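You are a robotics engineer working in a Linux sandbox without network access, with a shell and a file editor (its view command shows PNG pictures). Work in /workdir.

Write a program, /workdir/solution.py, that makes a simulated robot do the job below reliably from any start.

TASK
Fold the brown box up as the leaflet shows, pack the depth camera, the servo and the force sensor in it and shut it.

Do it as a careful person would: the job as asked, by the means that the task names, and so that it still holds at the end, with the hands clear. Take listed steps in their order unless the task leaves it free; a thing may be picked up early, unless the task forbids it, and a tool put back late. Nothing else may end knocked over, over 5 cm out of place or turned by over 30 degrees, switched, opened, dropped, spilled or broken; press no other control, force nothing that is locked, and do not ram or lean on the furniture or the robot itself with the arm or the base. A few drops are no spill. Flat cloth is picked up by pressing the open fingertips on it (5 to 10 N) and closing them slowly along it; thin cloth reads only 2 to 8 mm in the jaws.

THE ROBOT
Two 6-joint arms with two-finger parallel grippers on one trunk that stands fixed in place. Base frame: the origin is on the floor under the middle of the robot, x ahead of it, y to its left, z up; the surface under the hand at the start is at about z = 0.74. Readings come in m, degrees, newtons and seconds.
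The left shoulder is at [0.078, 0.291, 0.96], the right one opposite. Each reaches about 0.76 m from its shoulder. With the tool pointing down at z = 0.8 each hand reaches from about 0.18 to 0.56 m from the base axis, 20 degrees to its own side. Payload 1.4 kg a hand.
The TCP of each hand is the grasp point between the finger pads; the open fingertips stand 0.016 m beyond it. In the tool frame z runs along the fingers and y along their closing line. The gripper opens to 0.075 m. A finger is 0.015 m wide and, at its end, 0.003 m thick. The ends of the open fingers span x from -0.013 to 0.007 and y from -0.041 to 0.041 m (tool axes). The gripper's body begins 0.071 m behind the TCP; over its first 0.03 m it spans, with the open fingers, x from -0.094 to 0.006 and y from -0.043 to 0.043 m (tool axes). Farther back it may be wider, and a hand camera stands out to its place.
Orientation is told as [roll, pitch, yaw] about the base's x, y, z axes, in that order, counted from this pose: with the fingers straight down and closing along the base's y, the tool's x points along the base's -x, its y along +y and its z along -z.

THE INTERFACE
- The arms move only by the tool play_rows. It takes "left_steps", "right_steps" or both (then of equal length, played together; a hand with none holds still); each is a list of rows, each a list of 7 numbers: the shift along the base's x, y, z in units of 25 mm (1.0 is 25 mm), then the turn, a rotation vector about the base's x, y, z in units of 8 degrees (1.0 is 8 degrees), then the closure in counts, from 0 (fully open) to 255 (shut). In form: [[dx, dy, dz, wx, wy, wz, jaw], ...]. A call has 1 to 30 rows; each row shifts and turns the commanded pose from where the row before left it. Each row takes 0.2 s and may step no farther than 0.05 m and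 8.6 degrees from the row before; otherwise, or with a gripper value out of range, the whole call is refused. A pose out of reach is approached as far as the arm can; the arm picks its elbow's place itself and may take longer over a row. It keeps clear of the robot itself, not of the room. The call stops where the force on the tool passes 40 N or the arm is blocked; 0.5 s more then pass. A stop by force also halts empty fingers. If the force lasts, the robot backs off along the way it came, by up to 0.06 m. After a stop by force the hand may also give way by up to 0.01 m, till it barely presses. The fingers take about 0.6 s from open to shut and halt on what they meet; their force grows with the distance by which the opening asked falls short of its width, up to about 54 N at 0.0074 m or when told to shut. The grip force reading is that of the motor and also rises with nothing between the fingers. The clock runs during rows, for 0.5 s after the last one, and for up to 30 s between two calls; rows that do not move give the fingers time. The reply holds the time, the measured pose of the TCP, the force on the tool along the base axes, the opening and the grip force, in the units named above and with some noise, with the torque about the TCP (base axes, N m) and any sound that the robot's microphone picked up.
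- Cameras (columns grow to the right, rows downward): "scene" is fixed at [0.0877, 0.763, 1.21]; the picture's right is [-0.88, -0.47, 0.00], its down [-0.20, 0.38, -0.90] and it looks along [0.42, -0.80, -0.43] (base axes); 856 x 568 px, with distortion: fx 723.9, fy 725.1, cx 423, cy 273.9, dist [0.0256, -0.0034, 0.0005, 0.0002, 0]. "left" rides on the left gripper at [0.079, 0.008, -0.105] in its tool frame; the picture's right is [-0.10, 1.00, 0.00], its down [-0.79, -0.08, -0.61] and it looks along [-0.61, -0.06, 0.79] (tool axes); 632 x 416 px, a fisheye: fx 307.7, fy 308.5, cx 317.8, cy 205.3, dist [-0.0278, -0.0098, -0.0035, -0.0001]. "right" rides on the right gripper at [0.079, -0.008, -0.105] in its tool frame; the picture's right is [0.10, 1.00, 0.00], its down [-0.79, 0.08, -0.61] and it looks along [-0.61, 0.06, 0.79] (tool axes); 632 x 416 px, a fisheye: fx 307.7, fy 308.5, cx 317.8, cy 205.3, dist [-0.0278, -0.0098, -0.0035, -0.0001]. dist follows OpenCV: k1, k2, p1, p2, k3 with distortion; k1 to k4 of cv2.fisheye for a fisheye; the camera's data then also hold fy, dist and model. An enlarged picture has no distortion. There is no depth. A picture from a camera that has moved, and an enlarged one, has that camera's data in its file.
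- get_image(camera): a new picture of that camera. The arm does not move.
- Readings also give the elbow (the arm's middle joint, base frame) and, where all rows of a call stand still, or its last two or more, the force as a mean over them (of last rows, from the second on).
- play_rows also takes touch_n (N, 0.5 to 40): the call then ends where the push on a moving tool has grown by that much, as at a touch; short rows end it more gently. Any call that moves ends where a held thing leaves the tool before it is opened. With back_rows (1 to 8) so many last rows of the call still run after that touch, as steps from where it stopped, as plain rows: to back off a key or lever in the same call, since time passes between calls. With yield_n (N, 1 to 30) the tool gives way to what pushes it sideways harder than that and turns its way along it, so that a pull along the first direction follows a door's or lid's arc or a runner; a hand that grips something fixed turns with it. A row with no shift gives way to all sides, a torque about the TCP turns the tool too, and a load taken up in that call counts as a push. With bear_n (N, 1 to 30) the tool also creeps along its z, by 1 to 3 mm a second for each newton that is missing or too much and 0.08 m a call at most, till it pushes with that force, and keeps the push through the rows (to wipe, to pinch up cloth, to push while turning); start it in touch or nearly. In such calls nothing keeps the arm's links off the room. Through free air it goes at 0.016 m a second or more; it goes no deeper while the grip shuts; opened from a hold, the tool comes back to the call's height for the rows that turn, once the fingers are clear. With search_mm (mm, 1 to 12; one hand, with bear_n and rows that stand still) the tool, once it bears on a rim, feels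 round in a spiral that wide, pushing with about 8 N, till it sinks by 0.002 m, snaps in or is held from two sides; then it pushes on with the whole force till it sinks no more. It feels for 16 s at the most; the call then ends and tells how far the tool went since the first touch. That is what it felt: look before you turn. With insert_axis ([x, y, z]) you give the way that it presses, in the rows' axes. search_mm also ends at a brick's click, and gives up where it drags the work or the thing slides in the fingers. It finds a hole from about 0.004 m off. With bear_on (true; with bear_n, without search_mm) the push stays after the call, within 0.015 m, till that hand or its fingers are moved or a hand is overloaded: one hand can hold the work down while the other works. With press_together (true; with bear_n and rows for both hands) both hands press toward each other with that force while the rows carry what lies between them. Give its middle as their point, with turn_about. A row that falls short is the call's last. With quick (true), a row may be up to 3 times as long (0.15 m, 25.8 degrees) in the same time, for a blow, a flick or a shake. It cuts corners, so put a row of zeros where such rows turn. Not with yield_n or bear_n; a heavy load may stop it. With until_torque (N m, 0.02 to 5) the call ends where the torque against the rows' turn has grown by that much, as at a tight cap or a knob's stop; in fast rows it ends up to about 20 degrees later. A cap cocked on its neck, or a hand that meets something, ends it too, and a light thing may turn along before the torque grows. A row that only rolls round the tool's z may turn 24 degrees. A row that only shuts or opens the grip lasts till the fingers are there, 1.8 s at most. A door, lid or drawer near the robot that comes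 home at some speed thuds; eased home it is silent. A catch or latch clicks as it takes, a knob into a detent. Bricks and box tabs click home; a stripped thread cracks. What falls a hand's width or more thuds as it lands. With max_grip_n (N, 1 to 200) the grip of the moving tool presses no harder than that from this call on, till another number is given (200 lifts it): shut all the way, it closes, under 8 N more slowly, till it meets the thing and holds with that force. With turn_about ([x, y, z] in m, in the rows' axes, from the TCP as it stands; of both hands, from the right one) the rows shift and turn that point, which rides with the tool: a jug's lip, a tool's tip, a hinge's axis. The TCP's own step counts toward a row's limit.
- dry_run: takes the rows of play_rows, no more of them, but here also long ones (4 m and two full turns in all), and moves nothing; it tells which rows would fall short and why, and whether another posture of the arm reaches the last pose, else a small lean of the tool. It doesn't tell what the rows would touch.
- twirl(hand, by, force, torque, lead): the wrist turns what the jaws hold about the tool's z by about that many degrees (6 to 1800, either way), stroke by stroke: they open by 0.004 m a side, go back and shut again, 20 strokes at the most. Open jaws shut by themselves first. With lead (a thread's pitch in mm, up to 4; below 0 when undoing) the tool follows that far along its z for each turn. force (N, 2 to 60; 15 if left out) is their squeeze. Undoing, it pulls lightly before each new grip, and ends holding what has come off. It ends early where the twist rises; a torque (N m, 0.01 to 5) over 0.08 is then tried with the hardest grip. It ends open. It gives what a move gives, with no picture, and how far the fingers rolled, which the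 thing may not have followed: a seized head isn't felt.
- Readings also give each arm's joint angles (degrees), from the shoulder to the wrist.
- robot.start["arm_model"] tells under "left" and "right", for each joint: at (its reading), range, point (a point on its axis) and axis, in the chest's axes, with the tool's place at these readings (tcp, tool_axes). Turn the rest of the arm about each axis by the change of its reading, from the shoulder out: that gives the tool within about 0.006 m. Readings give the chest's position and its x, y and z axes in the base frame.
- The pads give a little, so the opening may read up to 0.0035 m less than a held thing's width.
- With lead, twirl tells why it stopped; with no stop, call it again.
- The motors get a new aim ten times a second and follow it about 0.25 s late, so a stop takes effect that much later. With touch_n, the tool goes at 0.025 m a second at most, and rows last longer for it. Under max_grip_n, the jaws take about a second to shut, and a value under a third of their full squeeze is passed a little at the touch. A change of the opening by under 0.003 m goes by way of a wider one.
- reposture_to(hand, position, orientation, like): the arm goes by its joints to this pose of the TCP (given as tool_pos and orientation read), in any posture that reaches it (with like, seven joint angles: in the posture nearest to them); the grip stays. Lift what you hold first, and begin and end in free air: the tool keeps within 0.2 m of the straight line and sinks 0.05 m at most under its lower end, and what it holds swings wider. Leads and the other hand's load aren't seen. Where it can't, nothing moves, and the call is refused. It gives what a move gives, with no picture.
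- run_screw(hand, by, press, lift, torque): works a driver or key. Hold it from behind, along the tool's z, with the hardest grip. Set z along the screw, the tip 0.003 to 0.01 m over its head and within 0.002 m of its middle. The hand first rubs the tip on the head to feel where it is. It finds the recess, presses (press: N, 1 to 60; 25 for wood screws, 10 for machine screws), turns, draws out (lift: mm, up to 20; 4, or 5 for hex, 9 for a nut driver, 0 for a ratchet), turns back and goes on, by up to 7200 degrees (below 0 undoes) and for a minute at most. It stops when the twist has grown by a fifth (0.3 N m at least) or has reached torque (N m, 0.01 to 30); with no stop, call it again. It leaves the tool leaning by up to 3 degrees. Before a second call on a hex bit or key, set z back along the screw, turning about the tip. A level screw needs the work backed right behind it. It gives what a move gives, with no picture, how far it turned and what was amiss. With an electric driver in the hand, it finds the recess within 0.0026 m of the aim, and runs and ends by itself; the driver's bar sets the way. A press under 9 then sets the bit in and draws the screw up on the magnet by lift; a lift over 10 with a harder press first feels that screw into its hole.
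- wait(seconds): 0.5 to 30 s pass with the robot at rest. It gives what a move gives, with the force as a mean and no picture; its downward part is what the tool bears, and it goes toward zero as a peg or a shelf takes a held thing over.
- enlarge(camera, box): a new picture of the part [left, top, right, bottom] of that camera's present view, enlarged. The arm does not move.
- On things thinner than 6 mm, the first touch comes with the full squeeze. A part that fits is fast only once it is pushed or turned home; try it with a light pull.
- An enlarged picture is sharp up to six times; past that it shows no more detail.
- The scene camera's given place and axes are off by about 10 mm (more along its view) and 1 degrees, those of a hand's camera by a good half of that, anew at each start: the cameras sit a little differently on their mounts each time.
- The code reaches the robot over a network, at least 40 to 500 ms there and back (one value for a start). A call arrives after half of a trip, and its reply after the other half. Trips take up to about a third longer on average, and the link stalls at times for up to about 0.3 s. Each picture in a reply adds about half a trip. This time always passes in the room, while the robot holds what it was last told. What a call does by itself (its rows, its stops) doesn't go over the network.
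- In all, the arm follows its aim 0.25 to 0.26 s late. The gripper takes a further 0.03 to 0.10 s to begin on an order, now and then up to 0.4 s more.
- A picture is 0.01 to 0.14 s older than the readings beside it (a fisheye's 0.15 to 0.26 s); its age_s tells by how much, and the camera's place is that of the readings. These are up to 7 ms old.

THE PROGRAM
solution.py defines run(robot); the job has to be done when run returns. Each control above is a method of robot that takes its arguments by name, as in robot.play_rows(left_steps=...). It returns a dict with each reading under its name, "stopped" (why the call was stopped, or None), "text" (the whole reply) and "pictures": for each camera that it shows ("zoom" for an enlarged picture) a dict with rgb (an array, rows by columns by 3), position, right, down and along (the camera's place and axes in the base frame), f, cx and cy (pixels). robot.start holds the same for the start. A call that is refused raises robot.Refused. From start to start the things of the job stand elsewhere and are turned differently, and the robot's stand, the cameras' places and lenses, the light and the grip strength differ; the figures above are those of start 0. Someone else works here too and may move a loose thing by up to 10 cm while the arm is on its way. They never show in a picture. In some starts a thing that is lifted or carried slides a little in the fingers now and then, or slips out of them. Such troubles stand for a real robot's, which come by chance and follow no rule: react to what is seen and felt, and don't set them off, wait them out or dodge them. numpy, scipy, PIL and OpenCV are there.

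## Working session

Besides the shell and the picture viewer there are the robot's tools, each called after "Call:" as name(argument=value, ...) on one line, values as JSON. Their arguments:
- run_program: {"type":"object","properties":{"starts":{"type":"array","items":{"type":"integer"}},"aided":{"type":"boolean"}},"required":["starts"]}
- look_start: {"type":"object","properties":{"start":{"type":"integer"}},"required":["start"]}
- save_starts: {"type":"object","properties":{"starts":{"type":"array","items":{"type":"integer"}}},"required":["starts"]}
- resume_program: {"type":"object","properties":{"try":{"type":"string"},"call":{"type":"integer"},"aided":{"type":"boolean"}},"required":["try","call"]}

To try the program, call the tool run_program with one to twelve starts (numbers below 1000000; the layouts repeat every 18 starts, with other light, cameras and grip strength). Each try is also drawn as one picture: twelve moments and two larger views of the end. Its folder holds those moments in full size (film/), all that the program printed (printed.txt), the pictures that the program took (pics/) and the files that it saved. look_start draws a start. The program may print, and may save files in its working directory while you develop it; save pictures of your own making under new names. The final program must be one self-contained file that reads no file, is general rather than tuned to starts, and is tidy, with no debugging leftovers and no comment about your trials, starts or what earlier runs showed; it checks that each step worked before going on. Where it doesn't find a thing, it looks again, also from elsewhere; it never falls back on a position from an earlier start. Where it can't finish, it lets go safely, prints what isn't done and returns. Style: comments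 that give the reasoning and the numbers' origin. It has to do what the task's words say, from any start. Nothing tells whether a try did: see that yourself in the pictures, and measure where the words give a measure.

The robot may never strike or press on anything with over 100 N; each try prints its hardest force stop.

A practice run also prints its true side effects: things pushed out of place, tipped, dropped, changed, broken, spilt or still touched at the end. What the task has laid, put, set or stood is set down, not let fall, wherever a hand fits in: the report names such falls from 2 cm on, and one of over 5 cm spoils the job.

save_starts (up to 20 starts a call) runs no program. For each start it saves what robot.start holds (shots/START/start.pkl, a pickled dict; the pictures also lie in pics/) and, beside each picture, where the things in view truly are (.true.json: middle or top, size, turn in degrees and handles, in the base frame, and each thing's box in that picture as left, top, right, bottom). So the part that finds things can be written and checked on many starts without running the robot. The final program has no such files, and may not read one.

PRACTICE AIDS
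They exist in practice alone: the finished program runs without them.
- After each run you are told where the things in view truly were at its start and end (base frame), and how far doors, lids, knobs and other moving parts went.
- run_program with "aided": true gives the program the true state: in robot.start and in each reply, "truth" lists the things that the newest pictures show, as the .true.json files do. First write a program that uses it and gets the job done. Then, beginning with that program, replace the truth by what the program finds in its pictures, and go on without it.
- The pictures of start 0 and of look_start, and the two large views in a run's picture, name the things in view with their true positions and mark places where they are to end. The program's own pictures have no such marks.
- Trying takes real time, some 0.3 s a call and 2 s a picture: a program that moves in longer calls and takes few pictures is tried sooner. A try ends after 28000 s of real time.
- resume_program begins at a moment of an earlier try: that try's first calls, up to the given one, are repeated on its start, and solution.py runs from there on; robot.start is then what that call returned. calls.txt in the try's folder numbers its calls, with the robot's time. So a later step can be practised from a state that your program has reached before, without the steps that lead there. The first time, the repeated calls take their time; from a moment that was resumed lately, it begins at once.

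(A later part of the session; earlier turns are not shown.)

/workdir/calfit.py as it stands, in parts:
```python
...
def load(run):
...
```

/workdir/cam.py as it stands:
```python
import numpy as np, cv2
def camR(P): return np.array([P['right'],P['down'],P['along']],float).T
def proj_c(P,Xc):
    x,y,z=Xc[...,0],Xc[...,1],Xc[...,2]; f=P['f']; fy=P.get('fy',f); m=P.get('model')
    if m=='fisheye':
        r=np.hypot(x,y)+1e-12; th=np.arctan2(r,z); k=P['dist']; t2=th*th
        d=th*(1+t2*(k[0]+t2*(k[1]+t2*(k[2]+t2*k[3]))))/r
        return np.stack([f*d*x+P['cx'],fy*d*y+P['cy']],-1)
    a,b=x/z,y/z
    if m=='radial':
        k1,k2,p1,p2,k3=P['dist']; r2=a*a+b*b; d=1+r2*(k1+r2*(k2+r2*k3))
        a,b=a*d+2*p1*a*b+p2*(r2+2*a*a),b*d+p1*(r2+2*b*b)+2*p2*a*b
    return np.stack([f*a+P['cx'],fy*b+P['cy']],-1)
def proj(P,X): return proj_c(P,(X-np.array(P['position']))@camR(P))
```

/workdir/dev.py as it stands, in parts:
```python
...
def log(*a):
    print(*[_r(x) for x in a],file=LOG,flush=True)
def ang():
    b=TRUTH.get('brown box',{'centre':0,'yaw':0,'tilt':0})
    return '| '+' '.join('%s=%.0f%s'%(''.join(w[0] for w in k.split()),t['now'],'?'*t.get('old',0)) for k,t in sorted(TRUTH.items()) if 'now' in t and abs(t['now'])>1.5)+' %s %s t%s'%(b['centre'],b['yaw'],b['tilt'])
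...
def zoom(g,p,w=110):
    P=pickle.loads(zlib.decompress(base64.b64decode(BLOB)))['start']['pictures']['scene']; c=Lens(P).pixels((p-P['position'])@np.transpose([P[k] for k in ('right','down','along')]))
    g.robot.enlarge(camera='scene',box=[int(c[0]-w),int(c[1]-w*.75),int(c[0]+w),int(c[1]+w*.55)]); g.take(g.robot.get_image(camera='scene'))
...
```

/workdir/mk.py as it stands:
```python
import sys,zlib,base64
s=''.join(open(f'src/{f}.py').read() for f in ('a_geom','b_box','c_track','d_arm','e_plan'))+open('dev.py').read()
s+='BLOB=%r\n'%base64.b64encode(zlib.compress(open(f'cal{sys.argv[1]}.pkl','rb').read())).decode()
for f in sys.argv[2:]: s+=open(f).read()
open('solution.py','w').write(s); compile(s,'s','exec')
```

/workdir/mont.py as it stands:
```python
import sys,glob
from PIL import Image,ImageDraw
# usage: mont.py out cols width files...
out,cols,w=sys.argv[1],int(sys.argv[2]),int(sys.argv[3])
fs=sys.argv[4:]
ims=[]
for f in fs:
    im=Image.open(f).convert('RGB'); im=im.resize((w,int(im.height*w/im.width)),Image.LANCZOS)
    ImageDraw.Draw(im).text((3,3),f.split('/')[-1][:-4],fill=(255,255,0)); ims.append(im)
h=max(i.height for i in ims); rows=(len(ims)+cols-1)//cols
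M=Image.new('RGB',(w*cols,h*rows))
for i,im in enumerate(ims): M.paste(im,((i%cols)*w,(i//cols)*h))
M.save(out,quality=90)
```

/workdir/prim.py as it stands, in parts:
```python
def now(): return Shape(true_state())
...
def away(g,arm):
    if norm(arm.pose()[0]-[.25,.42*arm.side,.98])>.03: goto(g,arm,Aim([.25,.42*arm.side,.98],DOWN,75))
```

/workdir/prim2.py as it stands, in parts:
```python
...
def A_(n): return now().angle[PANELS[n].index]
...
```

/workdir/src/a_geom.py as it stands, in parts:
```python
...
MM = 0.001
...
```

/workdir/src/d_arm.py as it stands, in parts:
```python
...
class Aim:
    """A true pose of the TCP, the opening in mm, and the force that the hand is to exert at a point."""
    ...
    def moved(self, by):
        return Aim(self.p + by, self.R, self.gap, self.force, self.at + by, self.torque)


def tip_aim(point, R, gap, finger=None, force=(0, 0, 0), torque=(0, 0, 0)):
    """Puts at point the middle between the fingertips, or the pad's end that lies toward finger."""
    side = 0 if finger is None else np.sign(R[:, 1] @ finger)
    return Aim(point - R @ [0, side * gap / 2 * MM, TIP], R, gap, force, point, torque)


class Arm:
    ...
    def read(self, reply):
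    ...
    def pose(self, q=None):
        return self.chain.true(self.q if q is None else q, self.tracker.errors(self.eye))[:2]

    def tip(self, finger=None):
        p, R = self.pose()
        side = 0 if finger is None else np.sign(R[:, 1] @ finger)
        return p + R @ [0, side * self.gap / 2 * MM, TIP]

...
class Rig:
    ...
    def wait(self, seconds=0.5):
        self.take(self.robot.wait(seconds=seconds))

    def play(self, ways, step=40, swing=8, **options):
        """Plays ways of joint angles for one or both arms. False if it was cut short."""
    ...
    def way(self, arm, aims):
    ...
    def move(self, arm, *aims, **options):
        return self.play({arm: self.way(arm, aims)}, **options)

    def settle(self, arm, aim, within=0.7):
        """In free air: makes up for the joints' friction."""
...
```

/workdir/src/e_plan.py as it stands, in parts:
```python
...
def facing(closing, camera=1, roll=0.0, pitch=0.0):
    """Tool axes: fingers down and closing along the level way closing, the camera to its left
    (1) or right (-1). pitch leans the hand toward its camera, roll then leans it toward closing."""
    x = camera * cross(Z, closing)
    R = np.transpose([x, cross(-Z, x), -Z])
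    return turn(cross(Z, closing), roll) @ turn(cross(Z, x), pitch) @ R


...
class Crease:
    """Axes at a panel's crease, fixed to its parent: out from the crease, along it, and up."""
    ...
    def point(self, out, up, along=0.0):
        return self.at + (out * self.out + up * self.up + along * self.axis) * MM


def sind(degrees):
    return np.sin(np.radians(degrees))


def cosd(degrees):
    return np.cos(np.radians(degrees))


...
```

```bash
cd /workdir && cat e13.py; echo ------; cat e15.py; echo -----; cat e17.py; ./lg 046 20 200; ls runs/046_start6 runs/041_start6 | head -60
```

```text
def roll_over(g,arm):
    S=now(); C=Crease(S,'front'); F=np.array([C.out,Z]); t0=A_('top')+A_('inner'); cam=1
    def outer(out,up,lean,f,gap): return tip_aim(C.point(out,up),facing(C.out,cam,lean),gap,C.out,-Z*f)
    def inner(out,up,lean,gap,fo=0,fz=0): return tip_aim(C.point(out,up),facing(C.out,cam,lean),gap,-C.out,C.out*fo-Z*fz)
    p=wallpt(C.angle,t0,30,14)
    P=lambda rows:[inner(*wallpt(f,t,33,3),*r) for f,t,*r in rows]
    D=[inner(p[0],p[1]+35,27,45),inner(*p,27,45)]; D1=P(((65,25,22,45,-1),(88,30,15,45,-2,1),(91,45,8,45,-3,3),(91,62,5,45,-2,4)))
    tip=lambda:F@(arm.tip(-C.out)-C.at)/MM
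    def st(a,f): log(' ',(F@(a.at-C.at)/MM).round(),(F@(arm.tip(f*C.out)-C.at)/MM).round(),arm.gap,arm.grip,F@arm.force,ang())
    g.move(arm,D[0]); g.settle(arm,D[0],2); g.move(arm,D[1],step=10,max_grip_n=200)
    g.move(arm,*D1,step=3,swing=3); st(D1[-1],-1)
    for a in P(((86,75,0,45,0,5),(85,90,0,45,0,5),(85,105,0,45,.5,5),(86,122,0,42,1,4),(88,145,0,34,2,3)))+[outer(2.5,7,0,2,27)]: g.move(arm,a,step=1.5) or g.move(arm,a,step=2); st(a,-1)
    a=outer(1.5,7,7,0,0); g.move(arm,a,max_grip_n=200,swing=1.5); st(a,1)
    a=outer(1.5,7,0,0,0); g.move(arm,a,swing=2); st(a,1)
    for k in range(2): g.wait(1); st(a,1)
    g.play({arm:[(arm.told_q,arm.gap+.5)]}); st(a,1); g.wait(1); st(a,1)
    g.play({arm:[(arm.told_q,0)]}); st(a,1)
    zoom(g,C.at)
    a=Aim(*arm.pose(),35); g.move(arm,a); g.move(arm,a.moved(Z*.07),step=15); g.wait(4); g.picture(arm); log(ang())
    let_go(g,g.arms[1-arm.eye])
@guarded
def run(g,L,R):
    roll_over(g,L); log(ang())
------
@guarded
def run(g,L,R):
    for s in (1,-1):
        for k in range(4):
            if A_(('wing',s))>80: break
            bite(g,('wing',s),to=160,arms=[R])
    for k in range(2): bite(g,'flap',to=110,arms=[R])
    away(g,R); zoom(g,now().t[0],130); log(ang())
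-----
@guarded
def run(g,L,R):
    S=now(); A,B=ear_plan(R,('back ear',-1),None,153)
    log(S.local(R.tip(S.R[0][:,1])),S.local(A[-1].at),R.force,L.force,np.degrees(R.q),apart(arm_balls(L,L.q),arm_balls(R,R.q)),ang()); g.picture(R); g.picture(L); zoom(g,S.t[0]+Z*.1,220)
046_start6/log.txt
EXC ['File "solution.py", line 738, in run', 'File "solution.py", line 986, in run', 'File "solution.py", line 812, in ear_plan', 'StopIteration', '']
runs/041_start6:
calls.txt
film
film.png
log.txt
pics
printed.txt
solution.py
view001.pkl
view002.pkl
view003.pkl
view004.pkl
view005.pkl
view006.pkl

runs/046_start6:
calls.txt
film
film.png
log.txt
pics
printed.txt
solution.py
```

```bash
cd /workdir && python3 - <<'E'
import re
s=open('mk.py').read()
s=s.replace("for f in sys.argv[2:]","import os,glob,pickle\nif os.environ.get('SEED'): s+='TRUTH.update(%r)\\n'%pickle.load(open(sorted(glob.glob('runs/%s*/view*.pkl'%os.environ['SEED']))[-1],'rb'))['truth']\nfor f in sys.argv[2:]")
open('mk.py','w').write(s)
E
SEED=041 python3 mk.py 6 prim.py prim2.py e16.py && python3 fake.py 6 041 && head -5 /tmp/fk/log.txt | cut -c1-200
```

```text
ok 75.39999999999999
HOLD left [-17.6, 67.0, 16.4, 'top', [-70, -116], 0, 25]
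 bear 2 [-0.7, 0.8, -0.6] 0
DRY {'text': ''}
EAR ['back ear', 1] right [5.5, 19.5, 145.9, 20, 0]
| lbe=75 llw=91 lf=65 rbe=79 rlw=89 wt=81 [0.393, 0.011, 0.742] -173.0 t0
```

Call:
resume_program(try="041_start6", call=395, aided=true)

```text
start 6: the program ran to its end; ended at 992 s after 77 calls; force stops 0; side effects: none; picture: runs/047_start6/film.png
truly, at the start (base frame, m): brown box middle [0.382, -0.057, 0.741], turned -156.0 degrees; depth camera middle [0.273, -0.378, 0.75], turned -25.0 degrees; brown box inside top [0.382, -0.059, 0.743], turned -156.0 degrees; servo middle [0.338, 0.31, 0.75], turned -15.0 degrees; force sensor middle [0.208, 0.145, 0.749], turned -21.0 degrees; brown box right back ear middle [0.316, -0.188, 0.741], turned to 0.0 degrees (shut 90.0, open 0.0); brown box right lid wing middle [0.362, -0.265, 0.741], turned to 0.0 degrees (shut 90.0, open 0.0); brown box back wall middle [0.42, -0.141, 0.741], turned to -0.0 degrees (shut 90.0, open 0.0); brown box right side middle [0.278, -0.105, 0.741], turned to 0.0 degrees (shut 90.0, open 0.0); brown box lid middle [0.455, -0.22, 0.741], turned to -0.0 degrees (shut 90.0, open 0.0); brown box inner wall middle [0.323, 0.073, 0.741], turned to 0.0 degrees (shut 90.0, open 0.0); brown box lid flap middle [0.489, -0.295, 0.741], turned to 0.0 degrees (shut 90.0, open 0.0); brown box wall top middle [0.333, 0.05, 0.741], turned to -0.0 degrees (shut 90.0, open 0.0); brown box front wall middle [0.344, 0.026, 0.741], turned to -0.0 degrees (shut 90.0, open 0.0); brown box right front ear middle [0.239, -0.019, 0.741], turned to -0.0 degrees (shut 90.0, open 0.0); brown box left back ear middle [0.523, -0.094, 0.741], turned to 0.0 degrees (shut 90.0, open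 0.0)
truly, at the end (base frame, m): brown box middle [0.277, 0.494, 0.741], turned -154.0 degrees; depth camera middle [0.273, -0.378, 0.75], turned -25.0 degrees; brown box inside top [0.277, 0.493, 0.743], turned -154.0 degrees; servo middle [0.234, 0.577, 0.75], turned 26.0 degrees; force sensor middle [0.208, 0.145, 0.749], turned -21.0 degrees; brown box right lid wing middle [0.26, 0.332, 0.831], turned to 89.1 degrees (shut 90.0, open 0.0); brown box lid flap middle [0.367, 0.311, 0.876], turned to 3.4 degrees (shut 90.0, open 0.0); brown box lid middle [0.342, 0.362, 0.817], turned to 3.5 degrees (shut 90.0, open 0.0); brown box right back ear middle [0.246, 0.405, 0.764], turned to 88.1 degrees (shut 90.0, open 0.0); brown box left lid wing middle [0.415, 0.409, 0.831], turned to 91.2 degrees (shut 90.0, open 0.0); brown box right side middle [0.194, 0.453, 0.764], turned to 88.9 degrees (shut 90.0, open 0.0); brown box back wall middle [0.315, 0.417, 0.757], turned to 41.7 degrees (shut 90.0, open 0.0); brown box wall top middle [0.247, 0.553, 0.787], turned to 84.2 degrees (shut 90.0, open 0.0); brown box left back ear middle [0.365, 0.465, 0.764], turned to 90.6 degrees (shut 90.0, open 0.0); brown box inner wall middle [0.249, 0.55, 0.765], turned to 94.8 degrees (shut 90.0, open 0.0); brown box front wall middle [0.246, 0.556, 0.764], turned to 89.4 degrees (shut 90.0, open 0.0)
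truly, parts that move: brown box right back ear turns from 90 (shut) to 0 (open) degrees: 0 at the start, 0 to 149.9 on the way, 88.1 at the end; brown box right lid wing turns from 90 (shut) to 0 (open) degrees: 0 at the start, 0 to 89.2 on the way, 89.1 at the end; brown box back wall turns from 90 (shut) to 0 (open) degrees: -0 at the start, -1 to 90.6 on the way, 41.7 at the end; brown box right side turns from 90 (shut) to 0 (open) degrees: 0 at the start, 0 to 89 on the way, 88.9 at the end; brown box lid turns from 90 (shut) to 0 (open) degrees: -0 at the start, -0.2 to 17.3 on the way, 3.5 at the end; brown box inner wall turns from 90 (shut) to 0 (open) degrees: 0 at the start, 0 to 99.6 on the way, 94.8 at the end; brown box lid flap turns from 90 (shut) to 0 (open) degrees: 0 at the start, -4.6 to 65.4 on the way, 3.4 at the end; brown box wall top turns from 90 (shut) to 0 (open) degrees: -0 at the start, -0 to 85.1 on the way, 84.2 at the end
```

```bash
cd /workdir && ./lg 047 50 190 | sed -E 's/\.0([],])/\1/g'
```

```text
047_start6/log.txt
HOLD left [-17.6, 67, 16.4, 'top', [-70, -116], 0, 25]
 bear 0 [1.3, -0.3, 20.1] 0
EAR ['back ear', 1] right [5.5, 19.5, 145.9, 20, 0]
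| lbe=75 llw=91 lf=65? rbe=150 rlw=89 wt=81 [0.393, 0.012, 0.742] -174.0 t1
HOLD left [-14.4, 50, 31.3, 'top', [70, -116], -45, 15]
 bear 0 [-0.7, 2.3, 20.3] 1.2
EAR ['back ear', -1] right [4.9, 11.7, 174.7, -10, 0]
| lbe=155 llw=91 lf=65? rbe=89 rlw=89 wt=81 [0.393, 0.012, 0.742] -173.0 t0
ears 898.6 | lbe=91? llw=91 lf=65 rbe=89 rlw=89 wt=81 [0.393, 0.012, 0.742] -173.0 t0
| lbe=91 llw=91 lf=65? rbe=89 rlw=89 wt=81 [0.393, 0.019, 0.77] -173.0 t24
[12, 26.8, -1, 10]
r [64, 130] [63, 128] [1.4, -4.2] | bw=12 lbe=91? llw=91 l=9 lf=65 rbe=89 rlw=89 wt=82 [0.393, 0.018, 0.772] -173.0 t26
r [61, 121] [56, 125] [3.2, -3.7] | bw=24 lbe=91? llw=91 l=9 lf=65 rbe=89 rlw=89 wt=85 [0.393, 0.016, 0.767] -173.0 t22
r [54, 108] [49, 115] [3.8, -1.5] | bw=42 lbe=91? llw=91 l=9 lf=65 rbe=89 rlw=89 wt=85 [0.393, 0.013, 0.757] -173.0 t13
r [39, 97] [32, 103] [2.5, -1.9] | bw=64 lbe=91? llw=91 l=9 lf=65 rbe=89 rlw=89 wt=85 [0.393, 0.011, 0.746] -174.0 t4
r [11, 104] [4, 106] [2.7, -4] | bw=80 lbe=91 llw=91 l=9 lf=65 rbe=89 rlw=89 wt=85 [0.393, 0.012, 0.746] -173.0 t4
r [-11, 104] [-16, 106] [3, -0.1] | bw=91 lbe=91 llw=91 l=10 lf=65 rbe=90 rlw=89 wt=85 [0.392, 0.012, 0.746] -173.0 t4
r [-18, 103] [-23, 104] [3.4, 1.9] | bw=91 lbe=91 llw=91 l=17 lf=65 rbe=90 rlw=89 wt=85 [0.392, 0.012, 0.746] -173.0 t4
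| bw=57 lbe=91 llw=91 l=5 lf=65 rbe=90? rlw=89 wt=84 [0.373, 0.108, 0.741] -173.0 t0
r [-21, 101] [-23, 101] [0.1, 2.1] | bw=50 lbe=91 llw=91 l=5 lf=65 rbe=88 rlw=89? wt=84 [0.37, 0.131, 0.741] -173.0 t0
r [-32, 96] [-32, 95] [2, 1.5] | bw=50 lbe=91 llw=91 l=5 lf=65 rbe=88 rlw=89? wt=84 [0.369, 0.138, 0.741] -173.0 t0
r [-41, 89] [-41, 87] [1.4, 2] | bw=50 lbe=91 llw=91 l=5 lf=65 rbe=88 rlw=89? wt=84 [0.368, 0.147, 0.741] -174.0 t0
r [-50, 78] [-48, 73] [1, 2.2] | bw=49 lbe=91 llw=91 l=4 lf=65 rbe=88 rlw=89? wt=84 [0.368, 0.154, 0.741] -173.0 t0
r [-56, 67] [-52, 61] [0.3, 2.5] | bw=48 lbe=91 llw=91 l=4 lf=65 rbe=88 rlw=89? wt=84 [0.368, 0.157, 0.741] -174.0 t0
l [100, 158] [103, 156] [3.8, 0.3] | bw=47 lbe=91 llw=91 l=4 lf=48 rbe=88 rlw=89 wt=84 [0.368, 0.157, 0.743] -174.0 t1
l [96, 156] [106, 158] [1.5, 0.7] | bw=47 lbe=91 llw=91 l=3 lf=39 rbe=88 rlw=89 wt=84 [0.367, 0.157, 0.744] -173.0 t2
l [92, 153] [107, 157] [-0.3, 0.1] | bw=45 lbe=91 llw=91 l=3 lf=35 rbe=88 rlw=89 wt=84 [0.366, 0.161, 0.746] -174.0 t3
l [89, 149] [105, 154] [2.3, 0.9] | bw=45 lbe=91 llw=91 l=3 lf=35 rbe=88 rlw=89 wt=84 [0.365, 0.161, 0.746] -173.0 t4
TEXT None ['right hand out of reach, approached as far as the arm can: row 20 (row 20: the arm would meet the other arm; short by 0.004 m and 0.0 degrees)']
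l [75, 157] [95, 164] [0.2, -2] | bw=52 lbe=91 llw=91 l=4 lf=-5 rbe=88 rlw=89 wt=84 [0.35, 0.224, 0.743] -172.0 t1
TEXT None ['right hand out of reach, approached as far as the arm can: row 1 (row 1: the arm would meet the other arm; short by 0.006 m and 1.0 degrees)']
r [-59, 57] [1, 73] [3.7, 1.1] | bw=54 lbe=91 llw=91 l=4 lf=-5 rbe=88 rlw=89 wt=84 [0.35, 0.224, 0.742] -172.0 t0
TEXT None ['right hand out of reach, approached as far as the arm can: row 3 (row 3: the arm would meet the other arm; short by 0.003 m and 1.0 degrees)']
r [-60, 45] [1, 73] [2.5, 1.6] | bw=54 lbe=91 llw=91 l=4 lf=-5 rbe=88 rlw=89 wt=84 [0.35, 0.224, 0.742] -172.0 t0
r [-60, 45] [1, 73] [2.5, 1.5] | bw=54 lbe=91 llw=91 l=4 lf=-5 rbe=88 rlw=89 wt=84 [0.35, 0.224, 0.741] -172.0 t0
TEXT None ['right hand out of reach, approached as far as the arm can: row 1 (row 1: the arm would meet the other arm; short by 0.008 m and 1.0 degrees)']
| bw=54 lbe=91 llw=91 l=4 lf=-5 rbe=88 rlw=89 wt=84 [0.35, 0.224, 0.741] -172.0 t0
| bw=54 lbe=91 llw=91 l=4 lf=-5 rbe=88 rlw=89 wt=84 [0.35, 0.224, 0.741] -172.0 t0
TEXT None ['right hand out of reach, approached as far as the arm can: row 1 (row 1: the arm would meet the other arm; short by 0.031 m and 0.0 degrees)']
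TEXT None ['the right forearm leant on something, up to 27 N']
```

```bash
cd /workdir; sed -n '425,460p' runs/047_start6/calls.txt | cut -c1-150
```

```text
425 902.8 s play_rows
426 904.0 s wait
427 905.4 s play_rows
428 907.2 s play_rows
429 909.6 s play_rows
430 913.6 s play_rows
431 914.9 s wait
432 915.9 s play_rows
433 917.2 s wait
434 923.6 s play_rows
435 925.2 s play_rows
436 926.6 s play_rows
437 928.1 s play_rows
438 929.9 s play_rows
439 931.5 s play_rows
440 932.7 s play_rows
441 933.0 s enlarge
442 933.3 s get_image
443 935.0 s play_rows
444 937.2 s play_rows
445 939.9 s play_rows
446 941.5 s play_rows
447 942.9 s play_rows
448 944.5 s play_rows
449 946.2 s play_rows
450 946.5 s enlarge
451 946.9 s get_image
452 951.2 s play_rows
453 952.5 s wait
454 953.4 s play_rows
455 954.7 s wait
456 955.9 s play_rows
457 957.2 s play_rows
458 958.4 s play_rows
459 959.6 s play_rows
460 959.9 s enlarge
```

```bash
cd /workdir && cat > e18.py <<'E'
def e_(a): return np.array([cosd(a),sind(a)])
def lidpt(b,l,s,off=0): return 45*e_(b)+s*e_(b+l)+off*e_(b+l-90)
def flappt(b,l,f,s,off=0): return lidpt(b,l,128)+s*e_(b+l+f)+off*e_(b+l+f-90)
def short(): return ' '.join(w for w in ang().split(' ') if w.split('=')[0] not in 'iw lfe rfe lbe rbe wt'.split())
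@guarded
def run(g,L,R):
    def flat():
        global C,W,F
        S=now(); C=Crease(S,'back'); W=Crease(S,'front'); F=np.array([C.out,Z])
    flat(); cam,pitch=-1,10
    def st(arm,a,f): log(arm.name[0],(F@(a.at-C.at)/MM).round(),(F@(arm.tip(f*C.out)-C.at)/MM).round(),F@arm.force,short())
    def up(p,lean,gap=0,f=(0,0)): return tip_aim(C.point(*p),facing(C.out,cam,lean,pitch),gap,-C.out,np.array(f)@F)
    def low(p,f=(0,0),lean=25): return tip_aim(C.point(*p),facing(W.out,1,lean),0,None,np.array(f)@F)
    g.wait(3); g.move(R,up(lidpt(70,10,60,5),35),up(lidpt(45,5,60,12),45),step=8); log(short())
    a=Aim(*L.pose(),25); g.move(L,a); g.move(L,a.moved(Z*.03),step=12); log(short()); flat()
    a=low((-135,55),lean=35); g.move(L,a); g.settle(L,a,1); g.move(L,low((-135,45),lean=35),low((-135,46),(0,-12),35),step=3); st(L,a,1)
    for b,l,lean,f in ((62,8,45,(-2,1)),(78,10,38,(-2.5,0)),(90,12,32,(-3,-1))): a=up(lidpt(b,l,60,5),lean,0,f); g.move(R,a,step=6); st(R,a,-1)
    D=[up(lidpt(90,l,60,off),lean,71,f) for l,off,lean,f in ((24,4,28,(-2,-3.5)),(35,3,28,(-1.7,-3.5)),(45,2.5,28,(-1.5,-3.5)),(58,1.5,30,(-1.3,-3.5)),(70,1.5,35,(-1,-3.5)))]
    for a in D[:4]: g.move(R,a,step=4); st(R,a,-1)
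    zoom(g,C.at+Z*.05,150); assert A_('lid')>48
    g.move(L,low((-136,50),lean=35),low((-175,72)),step=12); log(short())
    g.move(R,D[4],step=4); st(R,D[4],-1)
    zoom(g,C.at+Z*.03,150); flat(); assert A_('lid')>55
    b,l,f=A_('back'),A_('lid'),A_('flap')
    a=low(flappt(b,l,f,25,12)); g.move(L,a,step=10); g.settle(L,a,1.5)
    for f,N in ((70,2),(80,5),(92,7),(103,7)):
        a=low(flappt(b,l,f,25,5),(N,0)); r=Aim(D[-1].p,D[-1].R,71,-C.out*N-2*Z)
        g.play({L:g.way(L,[a]),R:g.way(R,[r])},step=4); st(L,a,1)
    zoom(g,C.at+Z*.03,150); assert A_('flap')>90
    a=low(flappt(b,l+7,100,25,5),(7,0)); r=up(lidpt(90,78,60,1.5),35,71,(-7,-2))
    g.play({L:g.way(L,[a]),R:g.way(R,[r])},step=4); st(L,a,1)
    a=low(flappt(b,l+5,100,25,20)); r=up(lidpt(90,80,60,1.5),32,72,(-1,-5))
    g.play({L:g.way(L,[a]),R:g.way(R,[r])},step=8); st(R,r,-1)
    r=up(lidpt(90,91,60,1.5),32,72,(-1,-15)); g.move(R,r,step=3); st(R,r,-1); g.wait(5); st(R,r,-1); zoom(g,C.at+Z*.03,150)
    r=up(lidpt(90,90,62,3),32,75); g.move(R,r,r.moved((Z+C.out)*.05),step=8); log(short()); g.wait(10); log(short())
    away(g,R); away(g,L); zoom(g,now().t[0],130); log(ang())
E
SEED=041 python3 mk.py 6 prim.py prim2.py e18.py
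```

```text
(no output)
```

Call:
resume_program(try="047_start6", call=442, aided=true)

```text
start 6: the program ran to its end; ended at 1026 s after 49 calls; force stops 0; side effects: none; picture: runs/048_start6/film.png
truly, at the start (base frame, m): brown box middle [0.382, -0.057, 0.741], turned -156.0 degrees; depth camera middle [0.273, -0.378, 0.75], turned -25.0 degrees; brown box inside top [0.382, -0.059, 0.743], turned -156.0 degrees; servo middle [0.338, 0.31, 0.75], turned -15.0 degrees; force sensor middle [0.208, 0.145, 0.749], turned -21.0 degrees; brown box right back ear middle [0.316, -0.188, 0.741], turned to 0.0 degrees (shut 90.0, open 0.0); brown box right lid wing middle [0.362, -0.265, 0.741], turned to 0.0 degrees (shut 90.0, open 0.0); brown box back wall middle [0.42, -0.141, 0.741], turned to -0.0 degrees (shut 90.0, open 0.0); brown box right side middle [0.278, -0.105, 0.741], turned to 0.0 degrees (shut 90.0, open 0.0); brown box lid middle [0.455, -0.22, 0.741], turned to -0.0 degrees (shut 90.0, open 0.0); brown box inner wall middle [0.323, 0.073, 0.741], turned to 0.0 degrees (shut 90.0, open 0.0); brown box lid flap middle [0.489, -0.295, 0.741], turned to 0.0 degrees (shut 90.0, open 0.0); brown box wall top middle [0.333, 0.05, 0.741], turned to -0.0 degrees (shut 90.0, open 0.0); brown box front wall middle [0.344, 0.026, 0.741], turned to -0.0 degrees (shut 90.0, open 0.0); brown box right front ear middle [0.239, -0.019, 0.741], turned to -0.0 degrees (shut 90.0, open 0.0); brown box left back ear middle [0.523, -0.094, 0.741], turned to 0.0 degrees (shut 90.0, open 0.0)
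truly, at the end (base frame, m): brown box middle [0.394, 0.015, 0.741], turned -173.0 degrees; depth camera middle [0.273, -0.378, 0.75], turned -25.0 degrees; brown box inside top [0.394, 0.013, 0.743], turned -173.0 degrees; servo middle [0.338, 0.31, 0.75], turned -15.0 degrees; force sensor middle [0.208, 0.145, 0.749], turned -21.0 degrees; brown box wall top middle [0.386, 0.081, 0.787], turned to 84.8 degrees (shut 90.0, open 0.0); brown box front wall middle [0.386, 0.084, 0.764], turned to 89.4 degrees (shut 90.0, open 0.0); brown box right back ear middle [0.336, -0.058, 0.764], turned to 89.4 degrees (shut 90.0, open 0.0); brown box inner wall middle [0.387, 0.077, 0.765], turned to 94.3 degrees (shut 90.0, open 0.0); brown box lid flap middle [0.387, 0.072, 0.763], turned to 84.8 degrees (shut 90.0, open 0.0); brown box back wall middle [0.402, -0.055, 0.764], turned to 87.3 degrees (shut 90.0, open 0.0)
truly, parts that move: brown box right back ear turns from 90 (shut) to 0 (open) degrees: 0 at the start, 0 to 149.9 on the way, 89.4 at the end; brown box right lid wing turns from 90 (shut) to 0 (open) degrees: 0 at the start, 0 to 89.2 on the way, 88.8 at the end; brown box back wall turns from 90 (shut) to 0 (open) degrees: -0 at the start, -1 to 90.6 on the way, 87.3 at the end; brown box right side turns from 90 (shut) to 0 (open) degrees: 0 at the start, 0 to 89.7 on the way, 89.7 at the end; brown box lid turns from 90 (shut) to 0 (open) degrees: -0 at the start, -0.2 to 94.8 on the way, 94.8 at the end; brown box inner wall turns from 90 (shut) to 0 (open) degrees: 0 at the start, 0 to 99.6 on the way, 94.3 at the end; brown box lid flap turns from 90 (shut) to 0 (open) degrees: 0 at the start, 0 to 120.6 on the way, 84.8 at the end; brown box wall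 top turns from 90 (shut) to 0 (open) degrees: -0 at the start, -0 to 85.1 on the way, 84.8 at the end
```

```bash
cd /workdir && ./lg 048 50 190 | sed -E 's/\.0([],])/\1/g'; python3 mont.py v/a.jpg 3 560 runs/048_start6/pics/*zoom.png
```

```text
048_start6/log.txt
| bw=47 fw=90 llw=91 ls=89 l=5 lf=65 rlw=89 rs=89 [0.392, 0.014, 0.742] -173.0 t1
| bw=48 fw=89 llw=91 ls=89 l=5 lf=65 rlw=89 rs=89 [0.392, 0.014, 0.741] -173.0 t0
l [-135, 55] [-137, 44] [0.1, 11.4] | bw=48 fw=89 llw=91 ls=89 l=5 lf=65 rlw=89 rs=89 [0.392, 0.014, 0.742] -173.0 t0
r [46, 94] [41, 94] [0.9, -2.7] | bw=64 fw=89 llw=91 ls=89? l=6 lf=65 rlw=89 rs=89 [0.392, 0.014, 0.742] -173.0 t0
r [16, 104] [9, 105] [0.7, -3] | bw=81 fw=89 llw=91 ls=89? l=8 lf=65 rlw=89 rs=89 [0.392, 0.014, 0.742] -173.0 t0
r [-8, 105] [-15, 106] [2.3, -0.9] | bw=91 fw=90 llw=91 ls=89? l=13 lf=65 rlw=89 rs=89 [0.392, 0.014, 0.743] -173.0 t1
r [-21, 101] [-24, 102] [2.2, 2.9] | bw=91 fw=89 llw=91 ls=89? l=23 lf=65 rlw=89 rs=89 [0.392, 0.015, 0.742] -173.0 t0
r [-32, 96] [-33, 95] [3.4, 4.1] | bw=91 fw=89 llw=91 ls=89? l=32 lf=65 rlw=89 rs=89 [0.392, 0.015, 0.741] -173.0 t0
r [-41, 89] [-41, 89] [2.9, 3.9] | bw=91 fw=89 llw=91 ls=89? l=42 lf=65 rlw=89 rs=89 [0.392, 0.015, 0.741] -173.0 t0
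r [-50, 78] [-50, 77] [0.3, 4.1] | bw=91 fw=89 llw=91 ls=89? l=57 lf=65 rlw=89 rs=89 [0.392, 0.015, 0.741] -173.0 t0
| bw=91 fw=89 llw=91 ls=89? l=58 lf=65 rlw=89 rs=89 [0.392, 0.015, 0.741] -173.0 t0
r [-56, 67] [-55, 62] [-0.4, 4] | bw=91 fw=89 llw=91 ls=89? l=73 lf=65 rlw=89 rs=89 [0.392, 0.015, 0.741] -173.0 t0
l [-142, 64] [-141, 68] [-2.8, 1.1] | bw=90 fw=89 llw=91 ls=89? l=70 lf=70 rlw=89 rs=89 [0.391, 0.018, 0.741] -173.0 t0
l [-139, 61] [-134, 67] [-4, 2.6] | bw=89 fw=89 llw=91 ls=89? l=71 lf=84 rlw=89 rs=89 [0.392, 0.018, 0.741] -173.0 t0
l [-134, 59] [-126, 66] [-4.7, 2.2] | bw=87 fw=89 llw=91 ls=89? l=72 lf=104 rlw=89 rs=89 [0.391, 0.02, 0.742] -174.0 t0
l [-130, 57] [-121, 65] [-6.3, 2.5] | bw=85 fw=89 llw=91 ls=89? l=74 lf=114 rlw=89 rs=89 [0.391, 0.021, 0.742] -174.0 t0
l [-132, 41] [-121, 50] [-2.6, 2.9] | bw=85 fw=89 llw=91 ls=89? l=78 lf=121 rlw=89 rs=89 [0.391, 0.023, 0.741] -174.0 t0
r [-59, 57] [-61, 57] [-1.3, 4.3] | bw=86 fw=89 llw=91 ls=89? l=82 lf=92 rlw=89 rs=89 [0.394, 0.02, 0.741] -173.0 t0
r [-60, 45] [-56, 39] [0.9, 15.3] | bw=88 fw=89 llw=90 ls=89? l=95 lf=85 rlw=89 rs=90 [0.394, 0.014, 0.741] -173.0 t0
r [-60, 45] [-56, 40] [1.2, 14.9] | bw=88 fw=89 llw=90 ls=89? l=95 lf=85 rlw=89 rs=90 [0.394, 0.014, 0.741] -173.0 t0
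| bw=87 fw=89 llw=90 ls=89? l=95 lf=85 rlw=89 rs=90 [0.394, 0.015, 0.741] -173.0 t0
| bw=87 fw=89 llw=90 ls=89? l=95 lf=85 rlw=89 rs=90 [0.394, 0.015, 0.741] -173.0 t0
| bw=87 fw=89 iw=94 lbe=89? llw=90? ls=90? l=95? lf=85 rbe=89 rfe=90? rlw=89? rs=90? wt=85 [0.394, 0.015, 0.741] -173.0 t0
```

View /workdir/v/a.jpg

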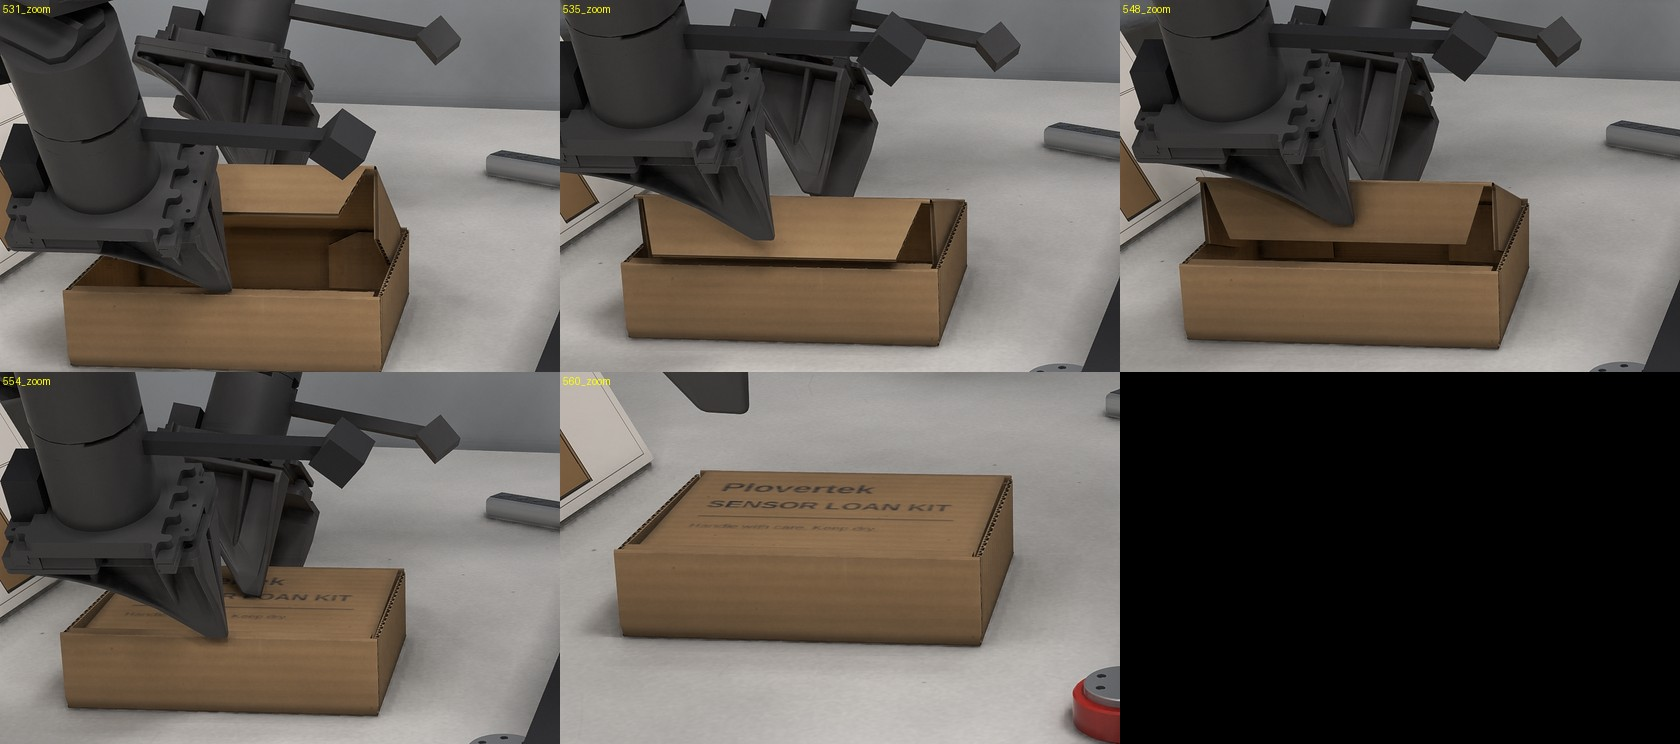

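```bash
cd /workdir; cat shots/6/pics/000_scene.true.json | head -c 1500
```

```text
{"time_s": 0.0, "things": [{"name": "brown box", "centre": [0.382, -0.057, 0.741], "size": [0.183, 0.138, 0.003], "yaw": -156.0, "tilt": 0, "foot_top_z": [0.74, 0.743], "box": [272, 309, 430, 357]}, {"name": "depth camera", "centre": [0.273, -0.378, 0.75], "size": [0.088, 0.026, 0.019], "yaw": -25.0, "tilt": 0, "foot_top_z": [0.74, 0.759], "box": [446, 257, 498, 277]}, {"name": "brown box inside", "top": [0.382, -0.059, 0.743], "size": [0.156, 0.101], "yaw": -156.0}, {"name": "servo", "centre": [0.338, 0.31, 0.75], "size": [0.054, 0.042, 0.02], "yaw": -15.0, "tilt": 0, "foot_top_z": [0.74, 0.76], "box": [225, 448, 295, 499]}, {"name": "force sensor", "centre": [0.208, 0.145, 0.749], "size": [0.048, 0.048, 0.019], "yaw": -21.0, "tilt": 0, "foot_top_z": [0.74, 0.759], "box": [431, 385, 468, 422]}, {"name": "brown box right back ear", "centre": [0.316, -0.188, 0.741], "handles": [[0.327, -0.203, 0.741]], "moves": "turns", "axis": [-0.91, -0.41, 0.0], "pivot": [0.304, -0.165, 0.741], "now": 0.0, "shut_open": [90.0, 0.0], "box": [404, 297, 439, 309]}, {"name": "brown box right lid wing", "centre": [0.362, -0.265, 0.741], "handles": [[0.355, -0.28, 0.741]], "moves": "turns", "axis": [-0.41, 0.91, 0.0], "pivot": [0.376, -0.256, 0.741], "now": 0.0, "shut_open": [90.0, 0.0], "box": [386, 278, 418, 300]}, {"name": "brown box back wall", "centre": [0.42, -0.141, 0.741], "moves": "turns", "axis": [-0.91, -0.41, 0.0], "pivot": [0.41, -0.12, 0.741], "now": -0.0, "shut_open": [90.0, 0.0], "
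```

View /workdir/v/leaf.jpg

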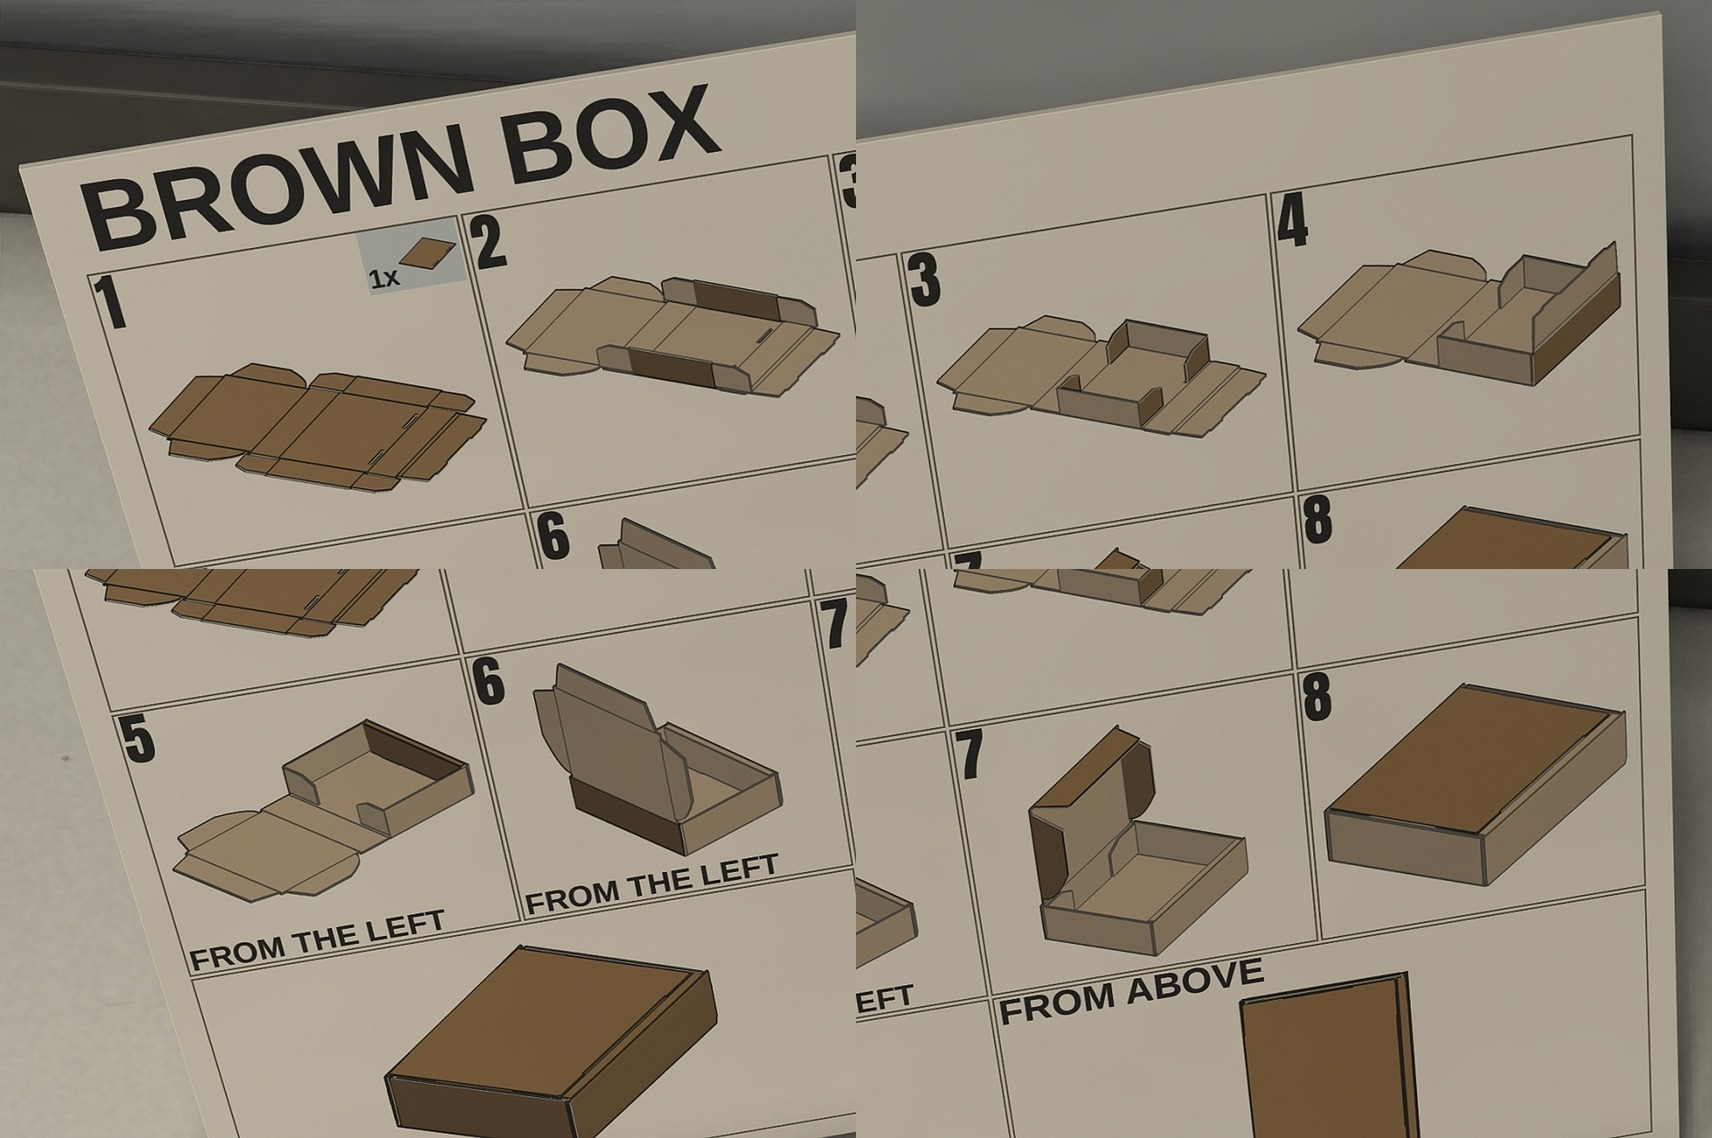

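```bash
cd /workdir && python3 - <<'E'
import glob,pickle,numpy as np,cv2
fs=sorted(glob.glob('runs/0*/view*.pkl')); print(len(fs))
ims=[]
for f in fs:
    D=pickle.load(open(f,'rb'))
    if 'pic' not in D: continue
    im=cv2.resize(D['pic']['rgb'][...,::-1],(210,138),interpolation=cv2.INTER_AREA).copy()
    cv2.putText(im,f[5:8]+'/'+f[-6:-4]+'LR'[D['eye']],(2,12),0,.45,(0,255,255),1); ims.append(im)
print(len(ims)); ims=ims[-80:]
while len(ims)%9: ims.append(ims[0]*0)
cv2.imwrite('v/a.jpg',np.vstack([np.hstack(ims[i:i+9]) for i in range(0,len(ims),9)]))
E
cat t4.py; cat lay.py
```

```text
56
56
from t2 import *
for s in (6,2,11):
    T,V,free=setup(f'015_start{s}'); T.JITTER=np.r_[[0.5 * MM] * 3, [0.002] * 3]
    for e in (0,1): T.see_fingers(e,[v for v in V if v.eye==e][0].lens,np.max([v.rgb.max(2) for v in V if v.eye==e],0))
    J=[]
    for v in V:
        p0=T.chains[v.eye].true(v.q,T.errors(v.eye))[0]
        T.x,T.cov=T.fit(v,free[v.eye],(36,24,14,8,4,3,3))[:2]
        J.append(norm(T.chains[v.eye].true(v.q,T.errors(v.eye))[0]+T.x[-6:-3]-p0)*1000)
    print(np.array(J).round(1))
    st=pickle.load(open(f'shots/{s}/start.pkl','rb'))
    for P in st['pictures'].values(): del P['rgb']
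    pickle.dump(dict(x=T.x,cov=T.cov,start=st,free=[np.uint8(f) for f in free]),open(f'cal{s}.pkl','wb'))
import pickle,json,numpy as np,cv2
from cam import *
from flatfit import OUT
s=300
yy,xx=np.meshgrid(0.55-np.arange(int(1.1*s))/s,0.95-np.arange(int(0.95*s))/s)
X=np.stack([xx,yy,xx*0+0.74],-1)
tiles=[]
for i in range(18):
    d=pickle.load(open(f'shots/{i}/start.pkl','rb'))
    T={}
    for c in ['scene','left','right']:
        for t in json.load(open(f'shots/{i}/pics/000_{c}.true.json'))['things']: T[t['name']]=t
    ims=[]
    for c in ['scene','left','right']:
        P=d['pictures'][c]; px=proj(P,X).astype(np.float32)
        ims.append(cv2.remap(P['rgb'],px[...,0],px[...,1],cv2.INTER_LINEAR))
    ims=np.array(ims); k=ims.astype(int).sum(-1).argmax(0); o=np.take_along_axis(ims,k[None,...,None],0)[0].copy()
    b=T['brown box'];a=np.radians(b['yaw']);W=OUT@np.array([[np.cos(a),np.sin(a)],[-np.sin(a),np.cos(a)]])+b['centre'][:2]
    f=lambda W:np.c_[(0.55-W[:,1])*s,(0.95-W[:,0])*s].astype(np.int32)
    cv2.polylines(o,[f(W)],True,(255,0,0),1)
    for p in f(np.array([[0.06,0.3],[0.06,-0.3]])): cv2.circle(o,tuple(map(int,p)),4,(0,255,0),-1); cv2.circle(o,tuple(map(int,p)),int(0.5*s),(0,200,0),1)
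    cv2.putText(o,str(i),(3,15),0,0.5,(255,255,0),1)
    tiles.append(o)
cv2.imwrite('v/a.jpg',np.vstack([np.hstack(tiles[i*6:i*6+6]) for i in range(3)])[...,::-1])
```

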